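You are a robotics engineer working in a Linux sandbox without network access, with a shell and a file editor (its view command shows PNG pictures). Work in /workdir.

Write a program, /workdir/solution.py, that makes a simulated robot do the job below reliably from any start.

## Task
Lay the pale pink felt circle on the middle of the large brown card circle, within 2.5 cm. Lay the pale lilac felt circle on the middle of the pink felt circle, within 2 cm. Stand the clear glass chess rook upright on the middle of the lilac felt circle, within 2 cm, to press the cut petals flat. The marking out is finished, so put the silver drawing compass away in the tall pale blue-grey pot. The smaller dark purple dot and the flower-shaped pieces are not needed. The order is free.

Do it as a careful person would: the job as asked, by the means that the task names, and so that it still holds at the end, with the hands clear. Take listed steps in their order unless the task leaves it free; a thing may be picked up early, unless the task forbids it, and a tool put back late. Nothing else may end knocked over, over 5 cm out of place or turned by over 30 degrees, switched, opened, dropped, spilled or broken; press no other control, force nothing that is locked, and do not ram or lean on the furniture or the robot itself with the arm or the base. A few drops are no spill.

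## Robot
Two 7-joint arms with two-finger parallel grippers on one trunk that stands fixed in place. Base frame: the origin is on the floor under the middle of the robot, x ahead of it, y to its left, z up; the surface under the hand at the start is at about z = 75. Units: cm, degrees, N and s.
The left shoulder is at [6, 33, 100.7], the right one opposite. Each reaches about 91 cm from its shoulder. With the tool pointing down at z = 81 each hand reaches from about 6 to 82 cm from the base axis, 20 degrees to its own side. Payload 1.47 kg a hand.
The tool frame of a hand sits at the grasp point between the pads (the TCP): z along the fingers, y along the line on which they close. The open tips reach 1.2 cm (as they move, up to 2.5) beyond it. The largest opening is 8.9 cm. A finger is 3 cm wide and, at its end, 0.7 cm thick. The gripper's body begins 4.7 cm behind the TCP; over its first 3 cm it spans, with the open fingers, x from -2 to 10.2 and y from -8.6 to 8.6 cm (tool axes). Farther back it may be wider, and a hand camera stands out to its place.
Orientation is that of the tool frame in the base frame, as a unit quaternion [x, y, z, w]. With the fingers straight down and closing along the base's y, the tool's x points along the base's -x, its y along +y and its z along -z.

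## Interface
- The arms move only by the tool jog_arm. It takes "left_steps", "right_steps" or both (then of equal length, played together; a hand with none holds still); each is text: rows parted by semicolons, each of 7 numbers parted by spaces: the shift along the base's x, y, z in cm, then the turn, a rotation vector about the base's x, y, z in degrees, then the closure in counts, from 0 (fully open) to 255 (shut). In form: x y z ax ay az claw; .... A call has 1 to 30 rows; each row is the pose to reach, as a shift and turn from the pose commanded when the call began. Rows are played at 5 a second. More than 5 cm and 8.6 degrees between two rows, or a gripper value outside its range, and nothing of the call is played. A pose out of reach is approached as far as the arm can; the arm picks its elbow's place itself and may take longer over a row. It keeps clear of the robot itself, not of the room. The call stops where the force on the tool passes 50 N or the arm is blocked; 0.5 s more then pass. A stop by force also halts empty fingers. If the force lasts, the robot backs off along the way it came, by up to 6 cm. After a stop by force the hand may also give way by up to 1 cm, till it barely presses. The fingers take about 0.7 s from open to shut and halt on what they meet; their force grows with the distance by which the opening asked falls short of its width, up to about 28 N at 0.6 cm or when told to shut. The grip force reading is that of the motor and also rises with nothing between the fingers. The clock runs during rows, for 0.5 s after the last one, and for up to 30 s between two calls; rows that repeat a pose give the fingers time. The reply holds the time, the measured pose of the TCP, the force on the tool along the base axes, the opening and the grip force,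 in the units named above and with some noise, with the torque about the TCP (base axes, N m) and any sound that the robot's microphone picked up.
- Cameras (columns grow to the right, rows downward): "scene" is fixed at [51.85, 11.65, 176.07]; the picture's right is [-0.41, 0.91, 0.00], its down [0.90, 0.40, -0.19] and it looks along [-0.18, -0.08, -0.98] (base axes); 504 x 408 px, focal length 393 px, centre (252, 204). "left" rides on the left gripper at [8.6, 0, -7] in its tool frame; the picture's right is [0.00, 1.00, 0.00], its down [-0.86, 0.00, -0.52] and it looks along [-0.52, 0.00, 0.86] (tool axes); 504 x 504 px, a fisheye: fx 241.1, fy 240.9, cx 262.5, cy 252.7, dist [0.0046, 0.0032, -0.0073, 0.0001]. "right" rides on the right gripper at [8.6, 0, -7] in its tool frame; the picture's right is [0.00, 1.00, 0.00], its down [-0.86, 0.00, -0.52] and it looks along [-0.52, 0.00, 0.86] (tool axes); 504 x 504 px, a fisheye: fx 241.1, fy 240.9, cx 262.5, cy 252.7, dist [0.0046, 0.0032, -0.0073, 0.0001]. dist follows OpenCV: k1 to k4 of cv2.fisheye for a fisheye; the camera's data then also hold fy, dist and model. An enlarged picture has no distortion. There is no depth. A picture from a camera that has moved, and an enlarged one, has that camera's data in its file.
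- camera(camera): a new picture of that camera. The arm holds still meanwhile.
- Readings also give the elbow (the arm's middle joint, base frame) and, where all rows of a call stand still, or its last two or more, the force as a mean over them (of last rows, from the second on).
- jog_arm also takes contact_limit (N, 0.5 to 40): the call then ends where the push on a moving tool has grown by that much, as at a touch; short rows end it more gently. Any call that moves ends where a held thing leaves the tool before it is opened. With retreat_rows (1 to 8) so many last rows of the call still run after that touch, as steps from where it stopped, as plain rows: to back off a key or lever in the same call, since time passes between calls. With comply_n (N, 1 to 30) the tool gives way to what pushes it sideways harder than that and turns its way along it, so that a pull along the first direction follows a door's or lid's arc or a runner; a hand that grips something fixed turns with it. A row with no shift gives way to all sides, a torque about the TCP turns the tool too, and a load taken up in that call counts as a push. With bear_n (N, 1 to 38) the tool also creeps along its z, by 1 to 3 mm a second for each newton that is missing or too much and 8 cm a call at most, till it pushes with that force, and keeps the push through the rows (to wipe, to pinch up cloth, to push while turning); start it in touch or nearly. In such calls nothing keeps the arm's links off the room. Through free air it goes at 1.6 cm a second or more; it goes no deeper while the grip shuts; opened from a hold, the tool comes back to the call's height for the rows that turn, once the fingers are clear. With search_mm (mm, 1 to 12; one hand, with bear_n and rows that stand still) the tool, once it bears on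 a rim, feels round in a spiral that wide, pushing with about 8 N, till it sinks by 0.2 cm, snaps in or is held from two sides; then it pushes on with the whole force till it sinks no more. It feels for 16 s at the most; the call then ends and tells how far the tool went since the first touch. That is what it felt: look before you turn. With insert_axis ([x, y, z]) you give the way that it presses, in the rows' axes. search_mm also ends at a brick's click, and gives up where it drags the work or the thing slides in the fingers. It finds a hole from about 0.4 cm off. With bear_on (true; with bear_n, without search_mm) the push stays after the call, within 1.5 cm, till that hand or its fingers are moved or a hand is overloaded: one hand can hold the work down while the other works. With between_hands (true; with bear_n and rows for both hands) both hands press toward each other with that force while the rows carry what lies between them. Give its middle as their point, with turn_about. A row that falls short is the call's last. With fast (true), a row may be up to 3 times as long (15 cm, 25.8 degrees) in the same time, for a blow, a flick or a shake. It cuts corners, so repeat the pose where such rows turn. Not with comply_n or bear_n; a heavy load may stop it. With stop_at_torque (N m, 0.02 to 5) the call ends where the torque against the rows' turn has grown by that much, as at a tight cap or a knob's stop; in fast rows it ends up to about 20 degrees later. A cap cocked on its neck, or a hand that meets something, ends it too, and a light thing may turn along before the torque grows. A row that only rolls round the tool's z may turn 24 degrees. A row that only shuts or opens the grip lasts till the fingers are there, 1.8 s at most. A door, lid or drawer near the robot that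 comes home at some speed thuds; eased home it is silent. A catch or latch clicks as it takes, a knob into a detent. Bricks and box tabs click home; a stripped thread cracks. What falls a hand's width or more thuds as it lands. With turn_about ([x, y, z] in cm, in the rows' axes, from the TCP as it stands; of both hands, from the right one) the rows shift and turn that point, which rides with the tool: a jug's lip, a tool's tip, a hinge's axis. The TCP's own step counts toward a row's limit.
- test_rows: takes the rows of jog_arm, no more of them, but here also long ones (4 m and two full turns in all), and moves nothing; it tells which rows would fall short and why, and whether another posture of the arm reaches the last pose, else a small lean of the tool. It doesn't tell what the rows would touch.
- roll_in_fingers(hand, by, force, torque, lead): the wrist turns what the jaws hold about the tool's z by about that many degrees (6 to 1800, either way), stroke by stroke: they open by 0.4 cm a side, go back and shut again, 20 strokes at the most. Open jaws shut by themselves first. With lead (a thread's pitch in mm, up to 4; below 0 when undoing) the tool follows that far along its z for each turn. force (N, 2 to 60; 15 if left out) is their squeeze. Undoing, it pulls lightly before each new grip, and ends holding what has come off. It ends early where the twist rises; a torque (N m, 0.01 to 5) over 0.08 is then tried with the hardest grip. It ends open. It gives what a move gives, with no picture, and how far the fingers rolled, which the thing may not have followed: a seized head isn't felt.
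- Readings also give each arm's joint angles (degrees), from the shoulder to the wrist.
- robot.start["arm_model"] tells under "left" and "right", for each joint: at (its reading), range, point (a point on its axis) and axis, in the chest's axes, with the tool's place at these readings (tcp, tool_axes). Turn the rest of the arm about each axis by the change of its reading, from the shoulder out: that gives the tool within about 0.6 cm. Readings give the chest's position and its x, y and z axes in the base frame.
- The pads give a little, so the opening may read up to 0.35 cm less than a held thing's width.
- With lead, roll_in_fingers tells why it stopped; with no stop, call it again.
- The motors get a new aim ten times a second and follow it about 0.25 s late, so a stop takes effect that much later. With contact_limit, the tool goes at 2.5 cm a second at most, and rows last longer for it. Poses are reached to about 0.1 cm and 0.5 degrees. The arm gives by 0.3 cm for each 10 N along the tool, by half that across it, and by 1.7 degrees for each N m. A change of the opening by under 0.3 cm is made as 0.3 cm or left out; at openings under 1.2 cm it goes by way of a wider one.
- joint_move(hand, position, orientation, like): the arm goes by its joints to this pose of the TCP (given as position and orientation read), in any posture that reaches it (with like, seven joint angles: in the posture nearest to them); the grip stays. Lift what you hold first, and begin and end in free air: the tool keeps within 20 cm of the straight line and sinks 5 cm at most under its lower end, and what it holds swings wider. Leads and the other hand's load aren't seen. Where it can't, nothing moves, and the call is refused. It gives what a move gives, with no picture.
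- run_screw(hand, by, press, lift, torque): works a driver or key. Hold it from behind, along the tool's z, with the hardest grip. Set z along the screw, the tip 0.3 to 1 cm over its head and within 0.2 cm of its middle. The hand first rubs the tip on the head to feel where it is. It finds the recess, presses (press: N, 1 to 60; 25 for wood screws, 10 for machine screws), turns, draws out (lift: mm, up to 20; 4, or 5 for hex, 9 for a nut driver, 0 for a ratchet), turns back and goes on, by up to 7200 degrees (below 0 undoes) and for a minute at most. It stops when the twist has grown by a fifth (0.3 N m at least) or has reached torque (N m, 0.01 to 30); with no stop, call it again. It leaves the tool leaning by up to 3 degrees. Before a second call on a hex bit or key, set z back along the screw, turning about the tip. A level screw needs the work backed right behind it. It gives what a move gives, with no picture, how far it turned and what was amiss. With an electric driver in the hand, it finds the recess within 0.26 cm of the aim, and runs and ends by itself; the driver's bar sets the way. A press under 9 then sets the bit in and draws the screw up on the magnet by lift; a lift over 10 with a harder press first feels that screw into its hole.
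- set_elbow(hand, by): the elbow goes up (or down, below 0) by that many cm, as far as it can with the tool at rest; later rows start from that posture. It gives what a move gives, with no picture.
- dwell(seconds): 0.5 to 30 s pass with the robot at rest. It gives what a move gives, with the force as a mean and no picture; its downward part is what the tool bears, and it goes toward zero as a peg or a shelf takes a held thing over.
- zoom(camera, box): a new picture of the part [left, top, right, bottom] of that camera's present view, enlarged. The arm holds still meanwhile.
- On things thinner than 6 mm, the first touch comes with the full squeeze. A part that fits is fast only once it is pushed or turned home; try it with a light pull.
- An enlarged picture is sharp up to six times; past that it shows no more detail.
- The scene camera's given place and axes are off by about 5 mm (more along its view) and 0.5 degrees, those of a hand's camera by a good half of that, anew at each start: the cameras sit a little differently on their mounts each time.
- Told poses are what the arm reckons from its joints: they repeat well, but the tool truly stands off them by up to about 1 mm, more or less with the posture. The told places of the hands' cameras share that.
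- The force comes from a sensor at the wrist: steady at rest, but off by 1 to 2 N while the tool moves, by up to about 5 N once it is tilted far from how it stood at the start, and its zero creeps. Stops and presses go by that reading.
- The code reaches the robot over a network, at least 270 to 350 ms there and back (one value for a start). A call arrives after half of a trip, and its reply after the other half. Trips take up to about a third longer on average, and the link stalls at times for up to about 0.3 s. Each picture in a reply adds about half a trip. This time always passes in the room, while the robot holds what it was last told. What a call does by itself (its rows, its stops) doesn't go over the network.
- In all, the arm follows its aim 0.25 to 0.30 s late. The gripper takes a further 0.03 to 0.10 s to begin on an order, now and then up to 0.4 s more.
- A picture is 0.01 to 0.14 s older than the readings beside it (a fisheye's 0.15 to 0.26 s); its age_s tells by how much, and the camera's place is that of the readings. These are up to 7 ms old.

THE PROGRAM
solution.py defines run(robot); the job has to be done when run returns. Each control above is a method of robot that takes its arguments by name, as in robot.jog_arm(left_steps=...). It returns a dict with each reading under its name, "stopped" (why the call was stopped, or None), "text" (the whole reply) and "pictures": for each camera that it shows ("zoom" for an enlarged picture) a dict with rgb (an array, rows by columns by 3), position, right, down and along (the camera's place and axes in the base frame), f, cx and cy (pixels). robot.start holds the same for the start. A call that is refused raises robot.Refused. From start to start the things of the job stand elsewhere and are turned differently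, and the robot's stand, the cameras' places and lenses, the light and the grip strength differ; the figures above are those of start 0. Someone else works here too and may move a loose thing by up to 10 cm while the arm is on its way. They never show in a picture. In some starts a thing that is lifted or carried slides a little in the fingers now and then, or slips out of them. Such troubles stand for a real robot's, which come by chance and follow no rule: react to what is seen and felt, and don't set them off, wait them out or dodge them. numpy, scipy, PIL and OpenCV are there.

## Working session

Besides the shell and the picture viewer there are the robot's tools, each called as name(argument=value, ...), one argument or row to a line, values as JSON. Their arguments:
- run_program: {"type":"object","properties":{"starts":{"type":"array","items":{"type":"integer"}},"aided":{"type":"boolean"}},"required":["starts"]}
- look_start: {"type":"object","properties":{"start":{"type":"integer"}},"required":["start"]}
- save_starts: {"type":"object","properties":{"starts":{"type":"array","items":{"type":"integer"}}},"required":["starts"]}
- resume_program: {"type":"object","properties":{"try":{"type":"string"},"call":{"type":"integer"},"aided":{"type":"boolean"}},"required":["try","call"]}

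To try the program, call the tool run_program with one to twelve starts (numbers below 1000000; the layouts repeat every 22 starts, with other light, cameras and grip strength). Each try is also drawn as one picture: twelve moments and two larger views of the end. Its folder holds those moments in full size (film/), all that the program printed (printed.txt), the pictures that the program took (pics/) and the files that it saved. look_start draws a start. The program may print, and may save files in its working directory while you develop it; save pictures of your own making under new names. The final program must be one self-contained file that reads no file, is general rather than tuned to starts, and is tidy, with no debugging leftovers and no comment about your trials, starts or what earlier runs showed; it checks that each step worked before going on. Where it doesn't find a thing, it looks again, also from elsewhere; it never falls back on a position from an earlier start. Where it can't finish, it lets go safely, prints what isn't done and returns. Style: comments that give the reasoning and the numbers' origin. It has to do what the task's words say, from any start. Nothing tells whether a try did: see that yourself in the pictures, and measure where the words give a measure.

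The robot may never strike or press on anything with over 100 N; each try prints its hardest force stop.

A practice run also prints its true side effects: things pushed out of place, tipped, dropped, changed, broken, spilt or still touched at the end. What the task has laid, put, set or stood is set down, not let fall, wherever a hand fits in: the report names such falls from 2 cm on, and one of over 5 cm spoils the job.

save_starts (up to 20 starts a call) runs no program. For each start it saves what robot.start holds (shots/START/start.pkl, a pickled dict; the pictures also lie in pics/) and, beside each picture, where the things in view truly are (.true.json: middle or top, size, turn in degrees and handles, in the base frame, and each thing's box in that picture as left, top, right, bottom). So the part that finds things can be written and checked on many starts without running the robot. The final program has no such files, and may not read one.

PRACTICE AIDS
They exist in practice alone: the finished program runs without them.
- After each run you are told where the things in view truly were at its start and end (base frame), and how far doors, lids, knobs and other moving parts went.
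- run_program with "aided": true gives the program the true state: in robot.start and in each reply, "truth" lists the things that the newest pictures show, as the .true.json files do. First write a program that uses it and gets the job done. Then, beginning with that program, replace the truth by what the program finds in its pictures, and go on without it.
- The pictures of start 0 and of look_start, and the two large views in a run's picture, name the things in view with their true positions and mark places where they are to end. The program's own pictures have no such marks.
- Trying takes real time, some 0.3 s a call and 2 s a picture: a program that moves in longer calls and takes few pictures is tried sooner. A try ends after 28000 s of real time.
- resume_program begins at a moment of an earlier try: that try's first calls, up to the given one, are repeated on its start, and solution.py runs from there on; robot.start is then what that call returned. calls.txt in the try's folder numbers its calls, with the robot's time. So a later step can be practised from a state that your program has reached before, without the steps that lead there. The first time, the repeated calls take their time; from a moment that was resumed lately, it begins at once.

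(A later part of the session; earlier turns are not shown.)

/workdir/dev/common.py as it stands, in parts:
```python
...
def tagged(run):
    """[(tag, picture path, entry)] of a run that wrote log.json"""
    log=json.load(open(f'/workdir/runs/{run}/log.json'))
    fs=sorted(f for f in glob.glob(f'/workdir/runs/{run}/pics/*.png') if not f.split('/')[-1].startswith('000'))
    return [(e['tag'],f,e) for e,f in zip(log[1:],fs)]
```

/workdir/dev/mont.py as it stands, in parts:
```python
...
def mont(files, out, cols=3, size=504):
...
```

```bash
cd /workdir; cat dev/common.py dev/mont.py dev/lib0.py; ls runs/011_start14; cat runs/011_start14/out.txt | head -120
```

```text
import json, pickle, numpy as np, cv2
def truth(s):
    d={}
    for c in ('scene','left','right'):
        for t in json.load(open(f'/workdir/shots/{s}/pics/000_{c}.true.json'))['things']:
            d.setdefault(t['name'],dict(t,boxes={}))
            if 'box' in t: d[t['name']]['boxes'][c]=t['box']
    return d
def start(s): return pickle.load(open(f'/workdir/shots/{s}/start.pkl','rb'))
def loadpic(f):
    c=json.load(open(f[:-4]+'.json'))
    c={k:(np.array(v) if isinstance(v,list) else v) for k,v in c.items()}
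    c['rgb']=cv2.imread(f)[:,:,::-1].copy()
    return c
import glob
def tagged(run):
    """[(tag, picture path, entry)] of a run that wrote log.json"""
    log=json.load(open(f'/workdir/runs/{run}/log.json'))
    fs=sorted(f for f in glob.glob(f'/workdir/runs/{run}/pics/*.png') if not f.split('/')[-1].startswith('000'))
    return [(e['tag'],f,e) for e,f in zip(log[1:],fs)]
import sys, cv2, numpy as np
def mont(files, out, cols=3, size=504):
    ims=[]
    for f in files:
        im=cv2.imread(f) if isinstance(f,str) else f
        h,w=im.shape[:2]; k=size/max(h,w)
        im=cv2.resize(im,None,fx=k,fy=k,interpolation=cv2.INTER_AREA if k<1 else cv2.INTER_CUBIC)
        t=np.zeros((size,size,3),np.uint8); t[:im.shape[0],:im.shape[1]]=im[:size,:size]
        if isinstance(f,str): cv2.putText(t,f.split('/')[-1][:-4],(4,14),0,0.45,(0,255,0),1)
        ims.append(t)
    while len(ims)%cols: ims.append(np.zeros((size,size,3),np.uint8))
    cv2.imwrite(out,np.vstack([np.hstack(ims[i:i+cols]) for i in range(0,len(ims),cols)]))
if __name__=='__main__':
    mont(sys.argv[3:],'/workdir/view/m.png',int(sys.argv[1]),int(sys.argv[2]))
import math, pickle, time
import numpy as np, cv2
from scipy.spatial.transform import Rotation as Rot

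def project(cam, P):
    d = np.asarray(P, float) - cam['position']
    x, y, z = d @ cam['right'], d @ cam['down'], d @ cam['along']
    if cam.get('model') == 'fisheye':
        r = np.hypot(x, y) + 1e-9
        th = np.arctan2(r, z); k = cam['dist']; t2 = th * th
        s = th * (1 + t2 * (k[0] + t2 * (k[1] + t2 * (k[2] + t2 * k[3])))) / r
        return np.stack([cam['cx'] + cam['f'] * x * s, cam['cy'] + cam['fy'] * y * s], -1)
    return np.stack([cam['cx'] + cam['f'] * x / z, cam['cy'] + cam.get('fy', cam['f']) * y / z], -1)

def down(yaw=0, pitch=0):
    return Rot.from_euler('z', yaw, degrees=True) * Rot.from_euler('y', pitch, degrees=True) * Rot.from_quat([0, 1, 0, 0])

class Arm:
    def __init__(s, robot, side, W):
        s.robot, s.side, s.W = robot, side, W
        s.p = np.array(robot.start[side + '_position'], float)
        s.R = Rot.from_quat(robot.start[side + '_orientation'])
        s.claw = 0
    def go(s, p=None, R=None, claw=None, step=4.0, turn=8.0, hold=0, **kw):
        p = s.p if p is None else np.array(p, float); R = s.R if R is None else R
        claw = s.claw if claw is None else claw
        d = p - s.p; rv = (R * s.R.inv()).as_rotvec(degrees=True)
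        n = max(1, math.ceil(max(np.linalg.norm(d) / step, np.linalg.norm(rv) / turn)))
        if n + hold > 30:
            f = 0.5
            s.go(s.p + d * f, Rot.from_rotvec(rv * f, degrees=True) * s.R, s.claw, step, turn, **kw)
            return s.go(p, R, claw, step, turn, hold, **kw)
        rows = ['%.3f %.3f %.3f %.3f %.3f %.3f %d' % (*(d * min(i, n) / n), *(rv * min(i, n) / n), claw) for i in range(1, n + hold + 1)]
        r = s.robot.jog_arm(**{s.side + '_steps': '; '.join(rows)}, **kw)
        s.W['last'] = r
        s.claw = claw
        if r['stopped'] or 'bear_n' in kw:
            s.p = np.array(r[s.side + '_position'], float); s.R = R if not r['stopped'] else Rot.from_quat(r[s.side + '_orientation'])
        else:
            s.p, s.R = p, R
        if s.W.get('v'): print(s.side[0], np.round(p, 2), claw, kw or '', '->', r[s.side + '_position'], 'F', r[s.side + '_wrist_force'], 'o', r[s.side + '_opening'], r[s.side + '_finger_force'], (r['stopped'] or '')[30:70])
        return r

def tr(r, name):
    t = r.get('truth')
    if isinstance(t, dict): t = t.get('things', t)
    for x in t:
        if x['name'] == name: return x

def zoom_at(robot, camname, cam, P, half):
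    u, v = project(cam, P)
    u = np.clip(u, half, cam['rgb'].shape[1] - half); v = np.clip(v, half, cam['rgb'].shape[0] - half)
    return robot.zoom(camera=camname, box=[int(u - half), int(v - half), int(u + half), int(v + half)])

def claw_for(w): return int(round((8.89 - w) / 8.89 * 254))
def show(r, n):
    t = tr(r, n); print(n, t and {k: t[k] for k in ('centre', 'top_z', 'lies_open', 'yaw', 'tilt', 'foot_top_z', 'pivot', 'now') if k in t})
def spy(robot, cam, P, half=42):
    c = robot.camera(camera=cam); return zoom_at(robot, cam, c['pictures'][cam], P, half)
def claws(robot, A, cs, **kw):
    r = robot.jog_arm(**{A.side + '_steps': '; '.join('0 0 0 0 0 0 %d' % c for c in cs)}, **kw)
    s = A.side
    print('claws', r[s + '_position'], r[s + '_wrist_force'], r[s + '_opening'], r[s + '_finger_force'], r['stopped'])
    A.claw = int(cs[-1]); A.p = np.array(r[s + '_position'])
    return r
calls.txt
film
film.png
log.json
out.txt
pics
printed.txt
solution.py
park [ 31.95  42.05 107.97] F [ 0.  -0.6 -0.1] o 8.88 0.1 J7 -116.7 elb [ -7.41  51.01 120.2 ] 
['right hand out of reach, approached as far as the arm can: row 9 (row 9: the arm is stretched; short by 2.4 cm and 0.0 degrees)']
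['right hand out of reach, approached as far as the arm can: row 1 (row 1: the arm is stretched; short by 2.5 cm and 0.0 degrees)']
park [ 32.01 -37.94 108.11] F [ 0.2 -0.1  0.1] o 8.88 0.0 J7 -131.8 elb [ -9.82 -38.78 125.3 ] 
pot [ 65.68  31.53 100.07] F [0.3 0.2 0.4] o 8.88 0.0 J7 -33.7 elb [ 23.69  24.9  123.19] 
rel 267.18988969956933
touch [57.88  0.76 77.37] F [-0.3  0.1  0.9] o 4.6 0.0 J7 60.4 elb [ 18.79  10.1  114.7 ]  the force on the tool changed by as muc
grip [57.85  0.79 77.55] F [ 0.2 -0.1 -0.2] o 1.2 27.9 J7 60.2 elb [ 18.62  10.1  115.  ] 
   drawing compass {'centre': [55.7, -0.7, 78.4], 'yaw': 43.0, 'tilt': 2, 'foot_top_z': [77.8, 79.0]}
over pot [76.19 28.43 93.76] F [ 0.4 -0.6 -1.1] o 1.2 28.2 J7 -133.1 elb [ 23.3   22.62 122.51] 
   drawing compass {'centre': [77.2, 29.1, 90.6], 'yaw': -32.0, 'tilt': 66, 'foot_top_z': [85.5, 95.8]}
side [ 70.16  10.55 100.29] F [ 0.   0.1 -0.9] o 8.88 0.1 J7 -159.0 elb [ 25.8  -19.4  118.31] 
in pot [73.18 28.61 85.29] F [ 0.1 -1.4 -0.5] o 1.2 27.4 J7 -140.9 elb [ 24.08  19.89 120.31] 
   drawing compass {'centre': [74.3, 29.4, 82.3], 'yaw': -33.0, 'tilt': 66, 'foot_top_z': [77.1, 87.4]}
   drawing compass {'centre': [74.9, 30.0, 81.0], 'yaw': -31.0, 'tilt': 73, 'foot_top_z': [75.7, 86.3]}
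   pencil pot {'centre': [73.7, 28.6, 79.9], 'yaw': 175.0, 'tilt': 1, 'foot_top_z': [75.3, 84.4]}
variant 2.6
pinched [50.01 -7.48 77.65] F [-0.4 -0.3  3. ] o 0.28 10.9 J7 -106.8 elb [ 20.1  -24.1  125.31] 
over [69.01 -5.91 81.28] F [0.1 0.  0. ] o 0.28 11.0 J7 -112.9 elb [ 30.49 -22.1  113.6 ] 
down [69.02 -6.01 77.78] F [-0.2 -0.1  1.2] o 0.28 11.2 J7 -114.1 elb [ 30.8  -21.61 112.6 ]  the force on the tool changed by as muc
   pink felt circle {'centre': [68.7, -6.3, 75.6], 'top_z': 76.4, 'lies_open': 0.97}
pat [68.77 -6.32 77.68] F [-1.7 -0.2  5.4] o 0.12 0.2 J7 -113.4 elb [ 30.8  -22.01 113.  ] 
   pink felt circle {'centre': [68.5, -6.4, 75.3], 'top_z': 75.8, 'lies_open': 1.0}
   large card circle {'centre': [68.8, -6.1, 75.0], 'top_z': 75.0, 'lies_open': 1.0}
pinched [ 50.09 -14.48  77.65] F [0.3 0.4 2.6] o 0.23 28.2 J7 -113.5 elb [ 19.4  -26.91 126.6 ] 
over [68.51 -6.38 81.21] F [ 0.7 -0.1  0. ] o 0.23 27.9 J7 -112.3 elb [ 30.21 -22.61 114.69] 
down [68.48 -6.35 77.86] F [ 0.  -0.1  1.2] o 0.23 28.2 J7 -111.7 elb [ 30.68 -22.38 113.41] : the force on the tool changed by as mu
   lilac felt circle {'centre': [68.5, -6.2, 75.7], 'top_z': 76.5, 'lies_open': 0.9}
pat [68.57 -6.17 77.78] F [-0.7 -0.2  5.4] o 0.23 3.8 J7 -110.9 elb [ 30.9  -22.59 113.19] 
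   lilac felt circle {'centre': [68.7, -6.0, 75.7], 'top_z': 76.5, 'lies_open': 0.92}
   large card circle {'centre': [68.9, -6.0, 75.0], 'top_z': 75.0, 'lies_open': 1.0}
MOVED mid
['right hand out of reach, approached as far as the arm can: row 1 (row 1: the arm is stretched; short by 2.4 cm and 0.0 degrees)']
['right hand out of reach, approached as far as the arm can: row 1 (row 1: the arm is stretched; short by 1.4 cm and 0.0 degrees)']
['right hand out of reach, approached as far as the arm can: row 1 (row 1: the arm is stretched; short by 1.4 cm and 0.0 degrees)']
rook [63.03  9.47 89.3 ] F [-0.2 -0.1  0. ] o 0.0 22.8 J7 -97.7 elb [ 29.5  -15.51 105.7 ] 
['right hand out of reach, approached as far as the arm can: row 1 (row 1: the arm is stretched; short by 3.0 cm and 0.0 degrees)']
['right hand out of reach, approached as far as the arm can: row 1 (row 1: the arm is stretched; short by 3.0 cm and 0.0 degrees)']
['right hand out of reach, approached as far as the arm can: row 1 (row 1: the arm is stretched; short by 1.9 cm and 0.0 degrees)']
['right hand out of reach, approached as far as the arm can: row 1 (row 1: the arm is stretched; short by 1.4 cm and 0.0 degrees)']
rook [63.29  9.43 88.86] F [-0.1 -0.1  0.2] o 0.0 22.9 J7 -98.0 elb [ 29.4  -15.69 106.88] 
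['right hand out of reach, approached as far as the arm can: row 1 (row 1: the arm is stretched; short by 2.9 cm and 0.0 degrees)']
['right hand out of reach, approached as far as the arm can: row 1 (row 1: the arm is stretched; short by 0.5 cm and 0.0 degrees)']
down [68.67 -5.83 78.62] F [-0.1 -0.2  0.2] o 6.0 0.0 J7 -111.4 elb [ 30.81 -22.3  113.2 ] 
pressed [68.69 -5.84 77.77] F [-1.6 -0.9  4. ] o 0.21 27.8 J7 -111.3 elb [ 31.   -22.3  112.79] 
   glass chess rook {'centre': [68.9, 10.9, 77.8], 'yaw': 166.0, 'tilt': 0, 'foot_top_z': [75.3, 80.2]}
   lilac felt circle {'centre': [68.5, -6.2, 75.6], 'top_z': 76.2, 'lies_open': 0.99}
   pink felt circle {'centre': [68.6, -6.2, 75.3], 'top_z': 75.6, 'lies_open': 1.0}
   large card circle {'centre': [68.9, -6.0, 75.0], 'top_z': 75.0, 'lies_open': 1.0}
```

```bash
cd /workdir; for s in 1 7 9 17; do echo == $s; cut -c1-170 runs/011_start$s/out.txt | grep -v '^park\|^pot '; done
```

```text
== 1
rel 217.8656828922891
touch [42.73 -7.35 77.53] F [ 0.1 -0.1  0.8] o 4.59 0.0 J7 19.4 elb [ 12.8   13.52 122.11]  the force on the tool changed by as muc
grip [42.72 -7.36 77.69] F [-0.3 -0.2  0.1] o 1.19 27.1 J7 19.1 elb [ 12.79  13.6  122.18] 
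   drawing compass {'centre': [40.6, -6.0, 78.3], 'yaw': -22.0, 'tilt': 2, 'foot_top_z': [77.8, 78.9]}
over pot [71.35 20.5  93.73] F [ 0.8 -1.1 -0.1] o 1.19 27.5 J7 -18.0 elb [ 24.8   33.01 123.8 ] 
   drawing compass {'centre': [72.6, 21.1, 90.7], 'yaw': -38.0, 'tilt': 66, 'foot_top_z': [85.5, 95.8]}
side [ 62.99   4.69 100.46] F [0.1 0.2 0.9] o 8.87 0.0 J7 -165.1 elb [ 17.18 -21.99 126.02] 
in pot [68.47 21.12 85.35] F [ 1.1 -0.7 -0.3] o 1.19 27.7 J7 -16.4 elb [ 28.79  33.6  119.81] 
   drawing compass {'centre': [69.7, 21.7, 82.3], 'yaw': -37.0, 'tilt': 66, 'foot_top_z': [77.2, 87.4]}
   drawing compass {'centre': [71.4, 21.3, 80.7], 'yaw': -69.0, 'tilt': 79, 'foot_top_z': [75.4, 86.0]}
   pencil pot {'centre': [69.0, 21.0, 79.7], 'yaw': -90.0, 'tilt': 3, 'foot_top_z': [75.0, 84.3]}
variant 2.6
pinched [ 39.98 -12.36  77.59] F [-0.7 -0.2  3.2] o 0.27 14.1 J7 -108.8 elb [ 13.01 -26.6  128.91] 
over [ 59.07 -11.03  81.16] F [ 0.   0.3 -0.2] o 0.27 14.3 J7 -122.2 elb [ 22.19 -21.4  122.79] 
down [ 58.97 -10.91  77.69] F [-0.1  0.4  1.1] o 0.27 13.8 J7 -122.8 elb [ 23.4  -20.78 121.5 ] : the force on the tool changed by as mu
   pink felt circle {'centre': [58.8, -11.3, 75.6], 'top_z': 76.5, 'lies_open': 0.93}
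pat [ 58.88 -11.17  77.64] F [-1.3  0.5  4.9] o 0.27 0.0 J7 -122.8 elb [ 23.28 -21.   121.69] 
   pink felt circle {'centre': [58.7, -11.3, 75.4], 'top_z': 76.1, 'lies_open': 1.0}
   large card circle {'centre': [58.9, -11.1, 75.0], 'top_z': 75.0, 'lies_open': 1.0}
pinched [ 40.08 -19.52  77.59] F [ 0.3 -0.3  2.8] o 0.27 12.1 J7 -115.4 elb [ 12.18 -29.6  129.6 ] 
over [ 58.73 -11.29  81.24] F [-0.4  0.7 -0.3] o 0.27 11.8 J7 -122.5 elb [ 22.1  -21.79 123.1 ] 
down [ 58.79 -11.33  77.81] F [-0.3  0.6  1.2] o 0.27 12.2 J7 -122.9 elb [ 23.19 -21.06 121.9 ] : the force on the tool changed by as mu
   lilac felt circle {'centre': [58.9, -11.0, 75.8], 'top_z': 76.8, 'lies_open': 0.9}
pat [ 58.96 -10.93  77.72] F [-1.7  0.4  4.6] o 0.17 0.1 J7 -121.6 elb [ 23.37 -20.98 121.7 ] 
   lilac felt circle {'centre': [58.8, -11.2, 75.6], 'top_z': 76.0, 'lies_open': 1.0}
   large card circle {'centre': [58.8, -11.1, 75.0], 'top_z': 75.0, 'lies_open': 1.0}
rook [40.87 16.04 80.66] F [-0.2  0.3 -0.2] o 2.07 24.1 J7 -85.2 elb [ 16.5  -14.3  121.31] 
down [ 58.88 -11.07  80.68] F [-0.2  0.2  0.4] o 2.07 24.5 J7 -120.0 elb [ 22.59 -22.29 123.01] : the force on the tool changed by as mu
pressed [ 58.91 -11.14  80.62] F [-0.9 -0.4  4.3] o 2.07 24.1 J7 -120.1 elb [ 22.61 -22.41 123.01] 
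   glass chess rook {'centre': [59.0, -11.2, 77.9], 'yaw': -79.0, 'tilt': 1, 'foot_top_z': [75.4, 80.4]}
   lilac felt circle {'centre': [58.8, -11.1, 75.5], 'top_z': 76.1, 'lies_open': 1.0}
   pink felt circle {'centre': [58.9, -11.2, 75.3], 'top_z': 75.8, 'lies_open': 1.0}
   large card circle {'centre': [58.8, -11.1, 75.0], 'top_z': 75.0, 'lies_open': 1.0}
== 7
rel 83.78072299575155
touch [ 34.04 -10.93  77.35] F [ 0.3 -0.2  0.3] o 4.55 0.0 J7 -88.9 elb [ 18.02  19.7  124.49]  the force on the tool changed by as muc
grip [ 34.   -10.92  77.53] F [ 0.1 -0.1 -0.2] o 1.25 27.5 J7 -89.0 elb [ 17.88  19.81 124.61] 
   drawing compass {'centre': [36.7, -10.7, 78.5], 'yaw': -168.0, 'tilt': 1, 'foot_top_z': [78.0, 79.0]}
over pot [66.77 18.66 93.85] F [ 0.6 -0.1  0.2] o 1.2 27.6 J7 -0.7 elb [ 21.71  29.4  125.8 ] 
   drawing compass {'centre': [67.8, 19.4, 90.7], 'yaw': -41.0, 'tilt': 64, 'foot_top_z': [85.7, 95.8]}
side [ 57.24   3.9  100.2 ] F [ 0.1  0.5 -1.7] o 8.89 0.0 J7 -165.2 elb [ 13.09 -24.09 128.2 ] 
in pot [63.91 19.27 85.35] F [0.5 0.  0.2] o 1.2 28.3 J7 -0.9 elb [ 26.6   28.31 121.7 ] 
   drawing compass {'centre': [64.9, 20.0, 82.3], 'yaw': -41.0, 'tilt': 64, 'foot_top_z': [77.3, 87.4]}
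   drawing compass {'centre': [66.3, 19.3, 80.6], 'yaw': -67.0, 'tilt': 71, 'foot_top_z': [75.4, 85.8]}
   pencil pot {'centre': [64.4, 19.2, 79.7], 'yaw': 91.0, 'tilt': 3, 'foot_top_z': [75.0, 84.3]}
variant 3.0
pinched [ 35.07 -22.42  77.74] F [ 0.3 -0.5  3.2] o 0.29 28.0 J7 -105.1 elb [  9.12 -35.19 130.21] 
over [ 54.01 -20.93  81.16] F [ 0.2 -0.2  0.2] o 0.29 27.7 J7 -137.4 elb [ 17.81 -22.61 126.01] 
down [ 54.09 -21.03  77.86] F [ 0.4 -0.4  1.3] o 0.29 28.0 J7 -139.8 elb [ 19.4  -21.5  124.71]  the force on the tool changed by as muc
   pink felt circle {'centre': [54.2, -20.9, 75.6], 'top_z': 76.4, 'lies_open': 0.86}
pat [ 54.3  -20.86  77.81] F [-1.3 -0.6  4.8] o 0.23 2.2 J7 -139.3 elb [ 19.5  -21.82 124.81] 
   pink felt circle {'centre': [54.0, -20.8, 75.5], 'top_z': 76.2, 'lies_open': 0.92}
   large card circle {'centre': [54.0, -21.1, 75.0], 'top_z': 75.0, 'lies_open': 1.0}
pinched [ 35.04 -29.49  77.72] F [ 0.2 -0.2  1.6] o 0.29 28.1 J7 -111.5 elb [  7.   -38.19 130.01] 
over [ 54.   -20.81  81.15] F [ 0.2 -0.2  0.5] o 0.29 27.9 J7 -137.4 elb [ 17.6 -22.4 126. ] 
down [ 54.   -20.76  77.97] F [0.2 0.  2.1] o 0.29 28.1 J7 -139.8 elb [ 19.1  -21.39 124.8 ]  the force on the tool changed by as muc
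   lilac felt circle {'centre': [54.1, -20.6, 76.0], 'top_z': 77.0, 'lies_open': 0.88}
pat [ 54.24 -20.59  77.92] F [-0.3  0.6  4.5] o 0.16 0.0 J7 -139.7 elb [ 19.3  -21.39 124.72] 
   lilac felt circle {'centre': [53.9, -20.6, 75.7], 'top_z': 76.2, 'lies_open': 0.97}
   large card circle {'centre': [54.0, -21.2, 75.0], 'top_z': 75.0, 'lies_open': 1.0}
rook [32.19 -4.38 80.66] F [0.3 0.  0.5] o 2.03 24.8 J7 -88.5 elb [  9.72 -28.11 129.81] 
down [ 53.9  -20.69  80.7 ] F [0.5 0.1 1.7] o 2.03 24.3 J7 -136.5 elb [ 18.   -22.99 125.98] : the force on the tool changed by as mu
pressed [ 53.91 -20.59  80.66] F [0.8 0.5 3.9] o 2.03 24.3 J7 -136.6 elb [ 18.   -22.99 125.98] 
   glass chess rook {'centre': [53.9, -20.6, 77.9], 'yaw': 161.0, 'tilt': 2, 'foot_top_z': [75.4, 80.4]}
   lilac felt circle {'centre': [53.9, -20.7, 75.6], 'top_z': 76.4, 'lies_open': 1.0}
   pink felt circle {'centre': [54.1, -20.8, 75.4], 'top_z': 76.0, 'lies_open': 1.0}
   large card circle {'centre': [54.0, -21.2, 75.0], 'top_z': 75.0, 'lies_open': 1.0}
== 9
['right hand out of reach, approached as far as the arm can: row 2 (row 2: the arm is stretched; short by 0.9 cm and 0.0 degrees)']
rel 255.31940470241125
touch [44.85  2.57 77.41] F [ 0.  -0.6  0.5] o 4.64 0.4 J7 55.6 elb [ 13.49  16.99 124.7 ]  the force on the tool changed by as muc
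grip [44.86  2.62 77.62] F [0.  0.1 0.1] o 1.22 28.2 J7 56.2 elb [ 13.49  17.1  124.7 ] 
   drawing compass {'centre': [42.3, 1.9, 78.4], 'yaw': 24.0, 'tilt': 1, 'foot_top_z': [77.8, 78.9]}
over pot [71.76 30.97 93.68] F [ 0.3 -0.1 -0.4] o 1.22 28.0 J7 -12.8 elb [ 24.1   35.11 124.32] 
   drawing compass {'centre': [72.9, 31.8, 90.5], 'yaw': -34.0, 'tilt': 70, 'foot_top_z': [85.2, 95.7]}
side [ 66.3   13.04 100.35] F [0.1 0.2 1.3] o 8.89 0.1 J7 -163.4 elb [ 22.4  -17.9  120.42] 
in pot [68.74 30.99 85.37] F [ 0.6  0.2 -0.4] o 1.22 27.9 J7 -12.1 elb [ 28.3   36.01 120.2 ] 
   drawing compass {'centre': [70.0, 31.8, 82.2], 'yaw': -35.0, 'tilt': 71, 'foot_top_z': [77.0, 87.5]}
   drawing compass {'centre': [71.8, 30.9, 80.7], 'yaw': -90.0, 'tilt': 77, 'foot_top_z': [75.4, 86.0]}
   pencil pot {'centre': [69.3, 31.0, 79.7], 'yaw': -175.0, 'tilt': 3, 'foot_top_z': [75.0, 84.3]}
variant 2.6
pinched [39.9  -7.68 77.66] F [0. 0. 3.] o 0.27 4.8 J7 -102.6 elb [ 14.   -25.2  128.31] 
over [59.07 -6.   81.21] F [0.2 0.  0.4] o 0.27 4.9 J7 -114.7 elb [ 23.19 -21.01 121.8 ] 
down [58.98 -6.01 77.79] F [-0.2 -0.1  1.1] o 0.27 5.1 J7 -114.7 elb [ 24.21 -20.29 120.58]  the force on the tool changed by as muc
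   pink felt circle {'centre': [59.2, -5.8, 75.6], 'top_z': 76.5, 'lies_open': 0.93}
pat [59.3  -5.7  77.72] F [-1.  -0.9  5.1] o 0.23 0.0 J7 -113.9 elb [ 24.4  -20.31 120.29] 
   pink felt circle {'centre': [58.9, -5.8, 75.3], 'top_z': 75.9, 'lies_open': 1.0}
   large card circle {'centre': [58.8, -6.0, 75.0], 'top_z': 75.0, 'lies_open': 1.0}
pinched [ 40.03 -14.47  77.67] F [0.1 0.  3.1] o 0.27 12.2 J7 -108.3 elb [ 13.11 -28.4  129.21] 
over [58.96 -5.69 81.15] F [ 0.3 -0.2  0. ] o 0.27 12.2 J7 -112.4 elb [ 23.7  -21.6  121.79] 
down [58.86 -5.77 77.89] F [ 0.1 -0.2  1.7] o 0.27 12.0 J7 -112.1 elb [ 24.49 -21.18 120.78]  the force on the tool changed by as muc
   lilac felt circle {'centre': [58.9, -5.7, 75.9], 'top_z': 76.8, 'lies_open': 0.88}
pat [59.04 -5.75 77.79] F [-0.5 -1.1  5.3] o 0.11 0.1 J7 -112.2 elb [ 24.7 -21.2 120.7] 
   lilac felt circle {'centre': [58.8, -5.7, 75.5], 'top_z': 76.0, 'lies_open': 1.0}
   large card circle {'centre': [58.8, -6.0, 75.0], 'top_z': 75.0, 'lies_open': 1.0}
rook [48.3  21.38 80.64] F [ 0.  -0.2  0.2] o 2.05 24.6 J7 -84.3 elb [ 22.02 -11.3  113.2 ] 
down [58.79 -5.7  80.87] F [0.2 0.1 1.3] o 2.05 23.4 J7 -110.8 elb [ 23.81 -22.2  121.9 ] : the force on the tool changed by as mu
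pressed [58.82 -5.69 80.83] F [-0.1  0.4  3.5] o 2.05 24.1 J7 -110.8 elb [ 23.93 -22.19 121.9 ] 
   glass chess rook {'centre': [58.7, -5.7, 77.9], 'yaw': -172.0, 'tilt': 2, 'foot_top_z': [75.3, 80.4]}
   lilac felt circle {'centre': [58.8, -5.7, 75.5], 'top_z': 76.0, 'lies_open': 1.0}
   pink felt circle {'centre': [58.9, -5.8, 75.3], 'top_z': 75.7, 'lies_open': 1.0}
   large card circle {'centre': [58.8, -6.0, 75.0], 'top_z': 75.0, 'lies_open': 1.0}
== 17
rel 238.62841051688218
touch [51.04  3.39 77.44] F [ 0.2 -0.1  1.1] o 4.64 0.0 J7 63.9 elb [ 22.79  24.5  123.78]  the force on the tool changed by as muc
grip [51.    3.43 77.66] F [ 0.3 -0.1  0.1] o 1.25 27.5 J7 64.0 elb [ 22.69  24.48 123.79] 
   drawing compass {'centre': [48.3, 3.3, 78.3], 'yaw': 11.0, 'tilt': 2, 'foot_top_z': [77.8, 78.9]}
over pot [61.44 25.78 93.74] F [0.  1.3 0. ] o 1.25 28.0 J7 -2.8 elb [ 18.69  32.11 127.61] 
   drawing compass {'centre': [62.6, 26.6, 90.4], 'yaw': -40.0, 'tilt': 66, 'foot_top_z': [85.3, 95.5]}
side [ 53.35  10.2  100.27] F [0.8 1.4 0.6] o 8.89 0.0 J7 -154.5 elb [ 15.29 -25.61 128.  ] 
in pot [58.47 26.13 85.34] F [0.2 1.1 0.2] o 1.25 27.9 J7 -3.4 elb [ 25.69  31.8  122.99] 
   drawing compass {'centre': [59.7, 26.9, 82.1], 'yaw': -40.0, 'tilt': 66, 'foot_top_z': [76.9, 87.2]}
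   drawing compass {'centre': [60.4, 27.4, 80.6], 'yaw': -35.0, 'tilt': 69, 'foot_top_z': [75.4, 85.7]}
   pencil pot {'centre': [59.0, 26.0, 79.7], 'yaw': -90.0, 'tilt': 3, 'foot_top_z': [75.0, 84.3]}
variant 3.0
pinched [30.06 -7.42 77.62] F [-0.4 -0.3  2.8] o 0.3 4.7 J7 -88.3 elb [  9.99 -28.89 129.92] 
over [49.08 -5.9  81.09] F [-0.1  0.   0.5] o 0.3 4.7 J7 -99.8 elb [ 19.29 -26.19 126.49] 
down [49.12 -5.71 77.74] F [-0.4  0.   0.9] o 0.3 4.8 J7 -98.7 elb [ 21.01 -25.3  125.2 ] : the force on the tool changed by as mu
   pink felt circle {'centre': [48.9, -5.9, 75.6], 'top_z': 76.4, 'lies_open': 0.87}
pat [49.09 -5.79 77.69] F [-1.3 -0.8  4.4] o 0.19 0.0 J7 -98.2 elb [ 21.08 -25.49 125.19] 
   pink felt circle {'centre': [48.9, -5.9, 75.5], 'top_z': 76.0, 'lies_open': 1.0}
   large card circle {'centre': [49.0, -5.9, 75.0], 'top_z': 75.0, 'lies_open': 1.0}
pinched [ 30.08 -14.46  77.65] F [-0.6  0.   3.3] o 0.23 27.6 J7 -100.2 elb [  6.81 -31.22 130.39] 
over [48.95 -5.8  81.26] F [-0.1 -0.1  0.3] o 0.23 27.5 J7 -98.2 elb [ 19.5  -26.59 126.51] 
down [48.95 -5.92 77.85] F [-0.3  0.   1.6] o 0.23 27.8 J7 -97.8 elb [ 21.2  -25.91 125.31]  the force on the tool changed by as muc
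   lilac felt circle {'centre': [48.9, -6.0, 75.9], 'top_z': 76.8, 'lies_open': 0.83}
pat [48.95 -5.94 77.8 ] F [-0.4 -0.2  4.3] o 0.19 0.1 J7 -97.3 elb [ 21.3  -26.2  125.31] 
   lilac felt circle {'centre': [48.8, -6.0, 75.7], 'top_z': 76.3, 'lies_open': 0.97}
   large card circle {'centre': [49.0, -5.9, 75.0], 'top_z': 75.0, 'lies_open': 1.0}
rook [27.16 19.6  80.6 ] F [ 0.  -0.2  0.7] o 2.09 23.8 J7 -55.5 elb [ 17.89 -17.19 122.9 ] 
down [48.86 -5.93 80.63] F [-0.2  0.   1.2] o 2.09 23.7 J7 -96.3 elb [ 20.3 -27.2 126.2] : the force on the tool changed by as mu
pressed [48.87 -5.96 80.53] F [-0.8 -0.3  3.7] o 2.09 23.8 J7 -96.3 elb [ 20.3 -27.2 126.2] 
   glass chess rook {'centre': [48.7, -6.0, 77.9], 'yaw': 71.0, 'tilt': 3, 'foot_top_z': [75.3, 80.4]}
   lilac felt circle {'centre': [48.7, -6.1, 75.6], 'top_z': 76.3, 'lies_open': 1.0}
   pink felt circle {'centre': [48.7, -6.1, 75.4], 'top_z': 76.1, 'lies_open': 1.0}
   large card circle {'centre': [49.0, -5.9, 75.0], 'top_z': 75.0, 'lies_open': 1.0}
```

```bash
cd /workdir; cat > dev/t1.py <<'E'
import sys; sys.path.insert(0,'dev')
from common import *; from mont import mont
fs=[]
for s in (1,7,9,14,17):
    T=tagged(f'011_start{s}')
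    d={t:f for t,f,e in T}
    fs+= [d['side'],d['side_in'],d['pot_after'],d['over_pot']]
mont(fs,'view/m.png',4,380)
E
python3 dev/t1.py
```

```text
(no output)
```

View /workdir/view/m.png

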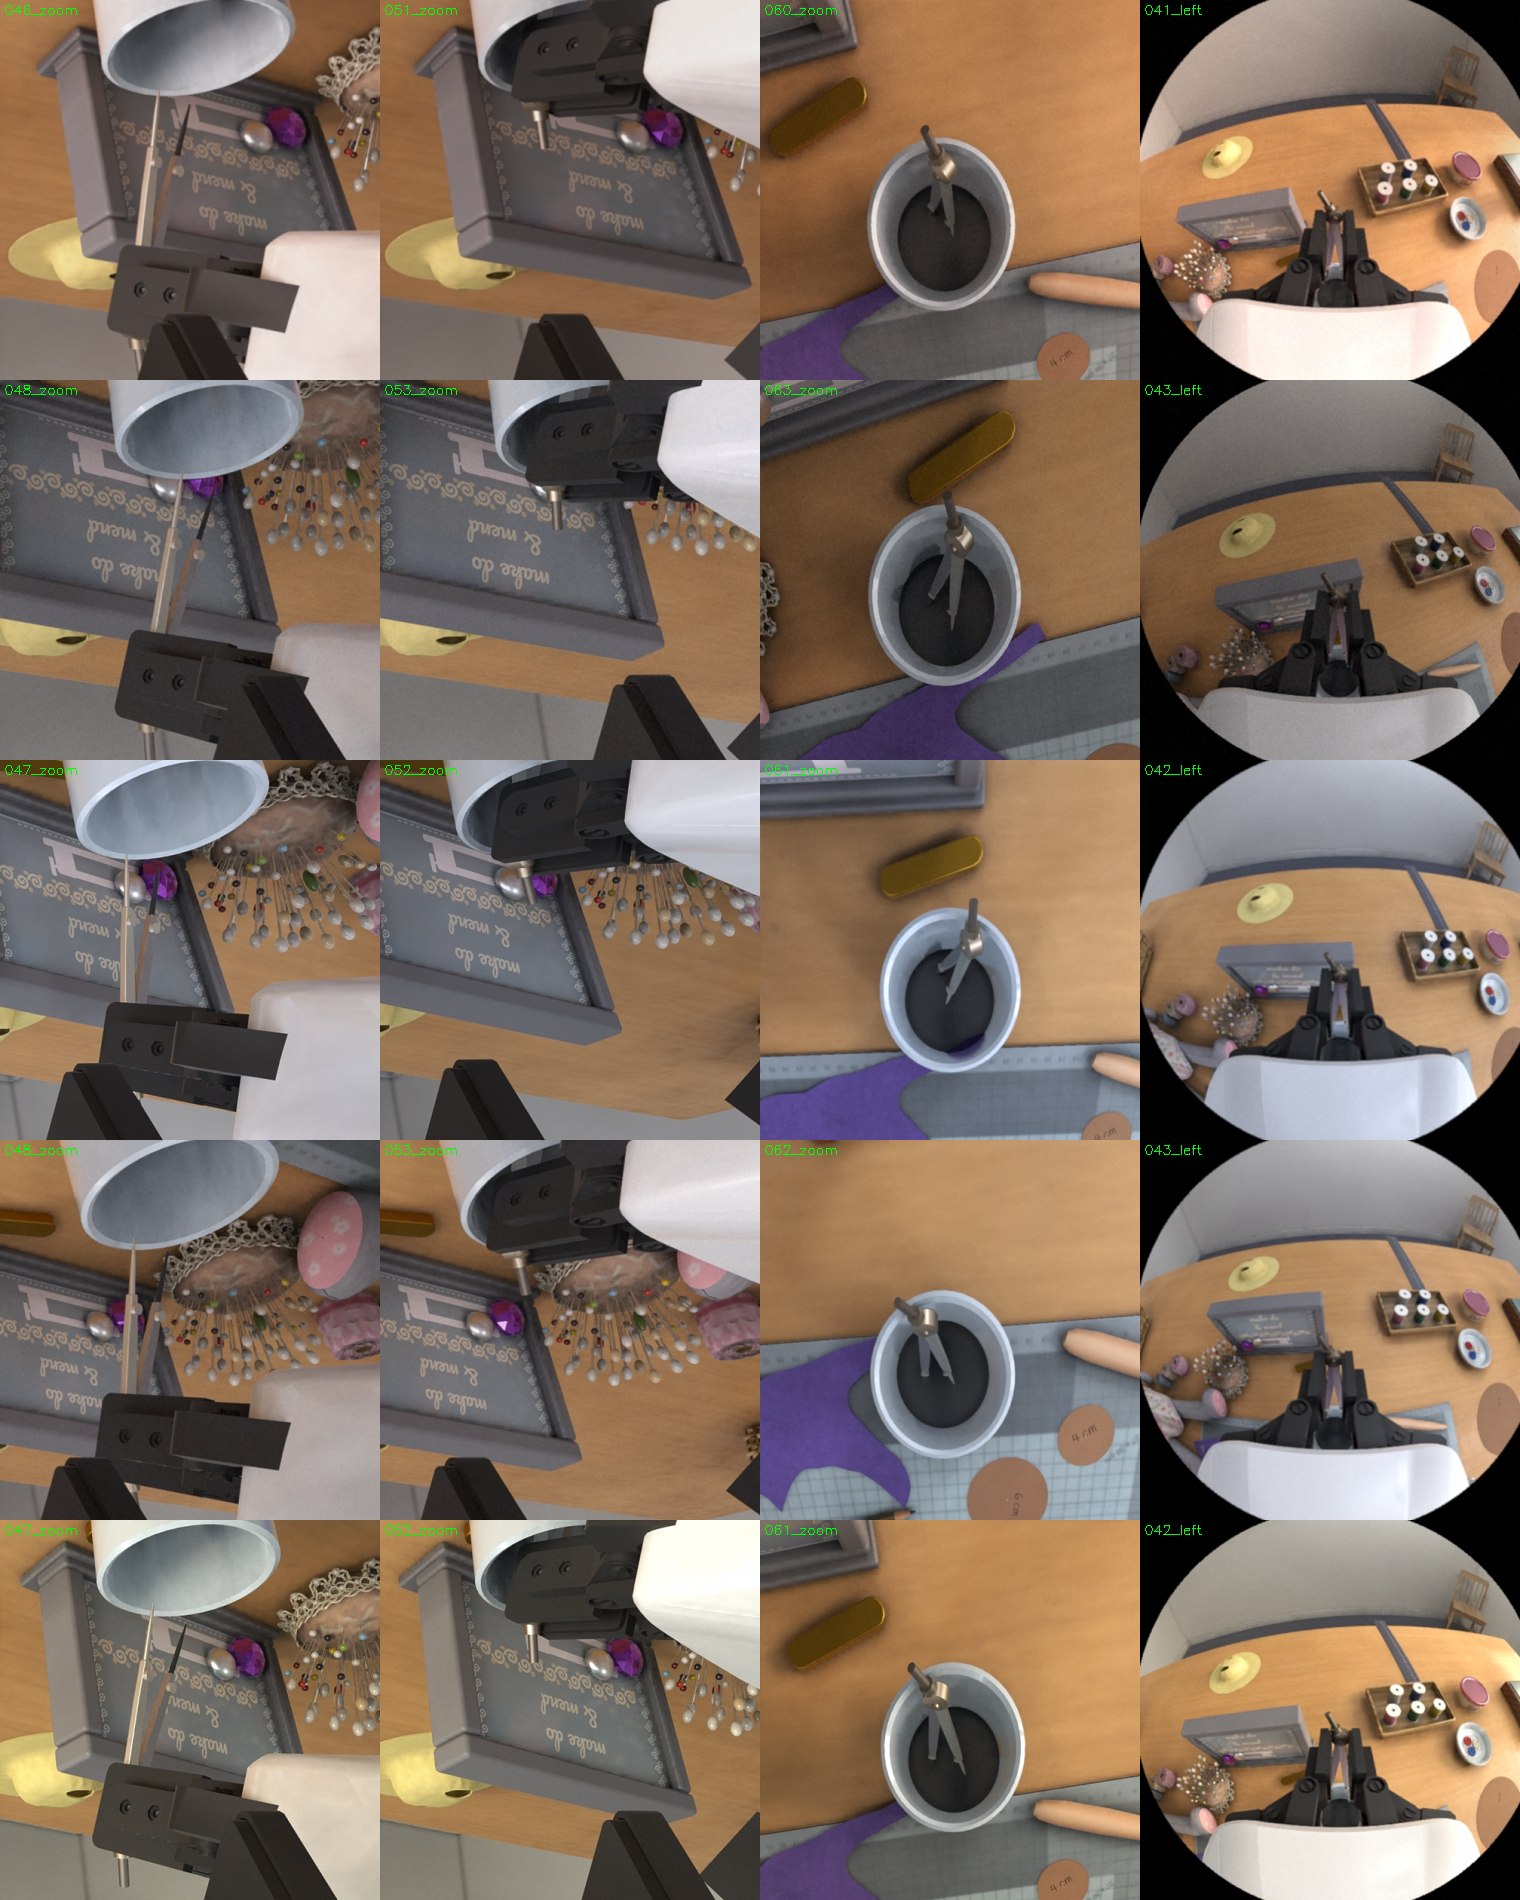

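```bash
cd /workdir; cat > dev/t1.py <<'E'
import sys; sys.path.insert(0,'dev')
from common import *; from mont import mont
fs=[]
for s in (1,7):
    T=tagged(f'011_start{s}')
    d={}
    for t,f,e in T: d.setdefault(t,f)
    fs+= [d['survey'],d['scene'],d['felt_hover'],d['felt_over'],d['felt_patted'],d['rook_hover_full']]
mont(fs,'view/m.png',4,400)
E
python3 dev/t1.py
```

```text
(no output)
```

View /workdir/view/m.png

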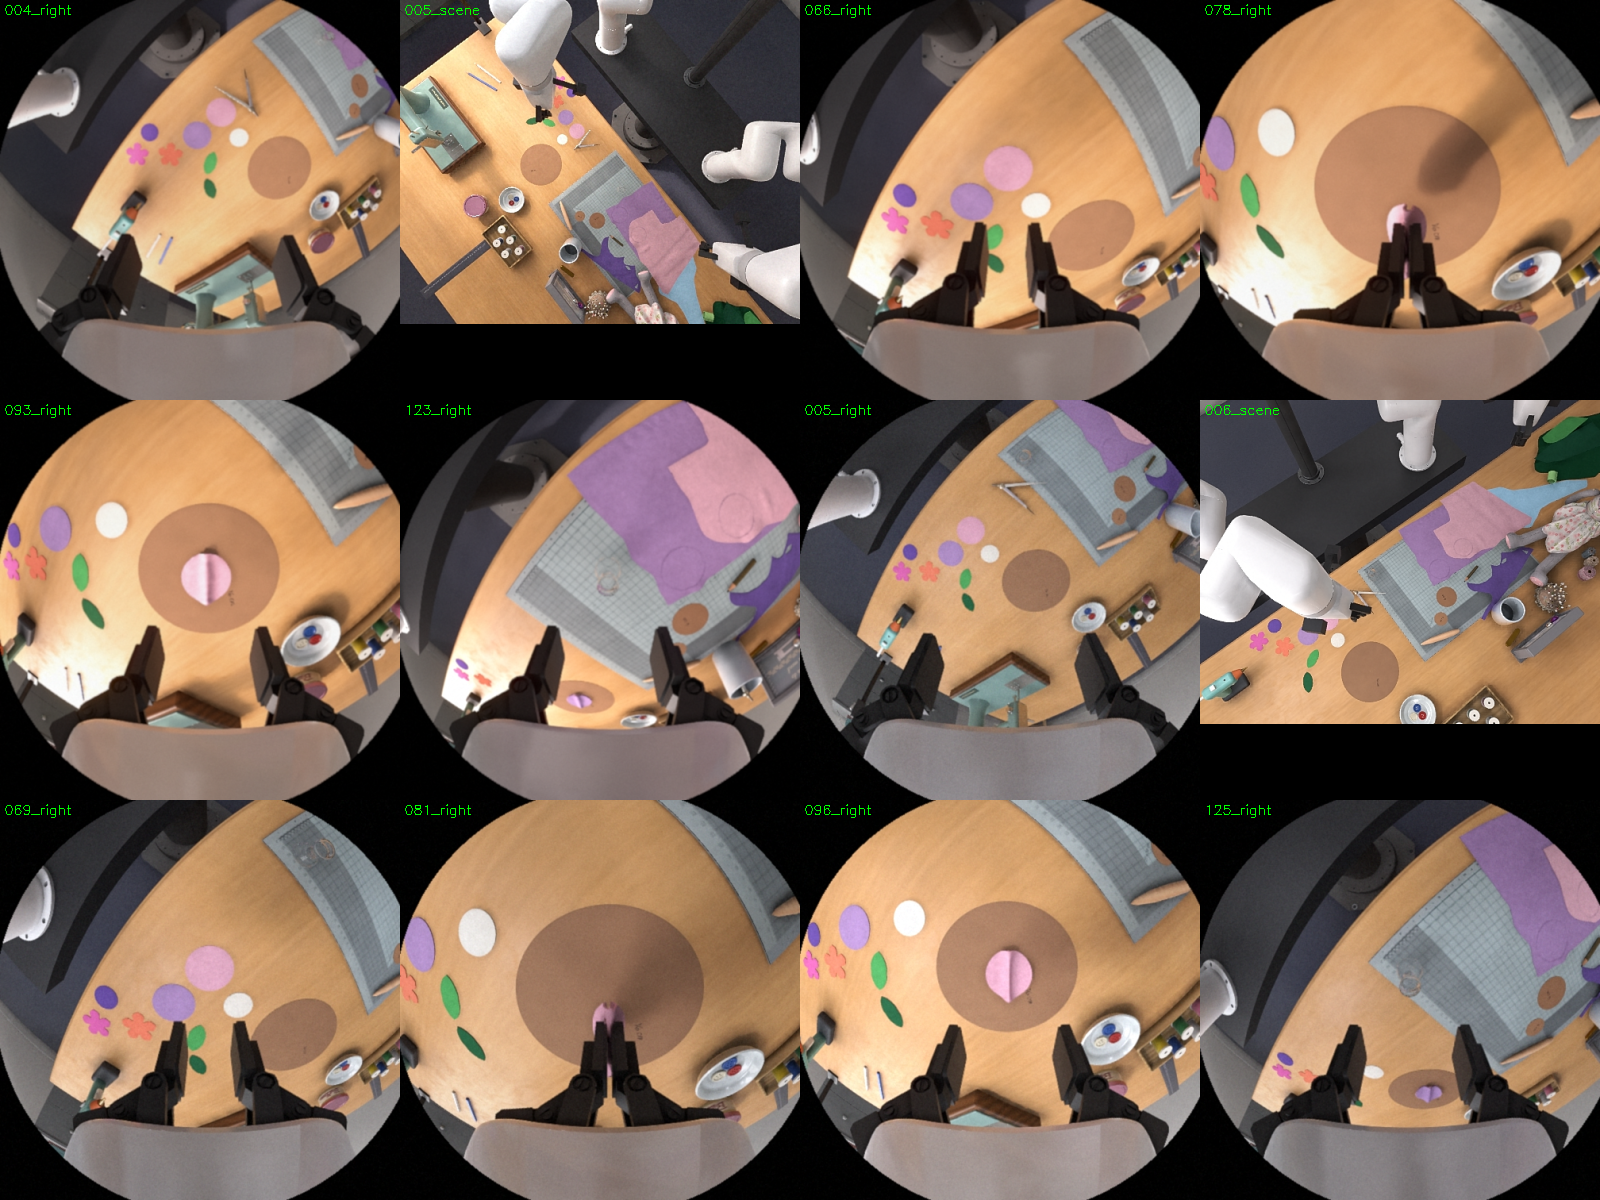

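```bash
cd /workdir; cat > dev/t1.py <<'E'
import sys; sys.path.insert(0,'dev')
from common import *; from mont import mont
from lib0 import project
fs=[]
for run in ['010_start3','010_start8','010_start20']+[f'011_start{s}' for s in (1,7,9,14,17)]:
    T=tagged(run)
    d={}
    for t,f,e in T: d.setdefault(t,(f,e))
    for t in ('rook_tile','rook_near','rook_hover'):
        f,e=d[t]; fs.append(f)
mont(fs,'view/m.png',6,330)
E
python3 dev/t1.py
```

```text
(no output)
```

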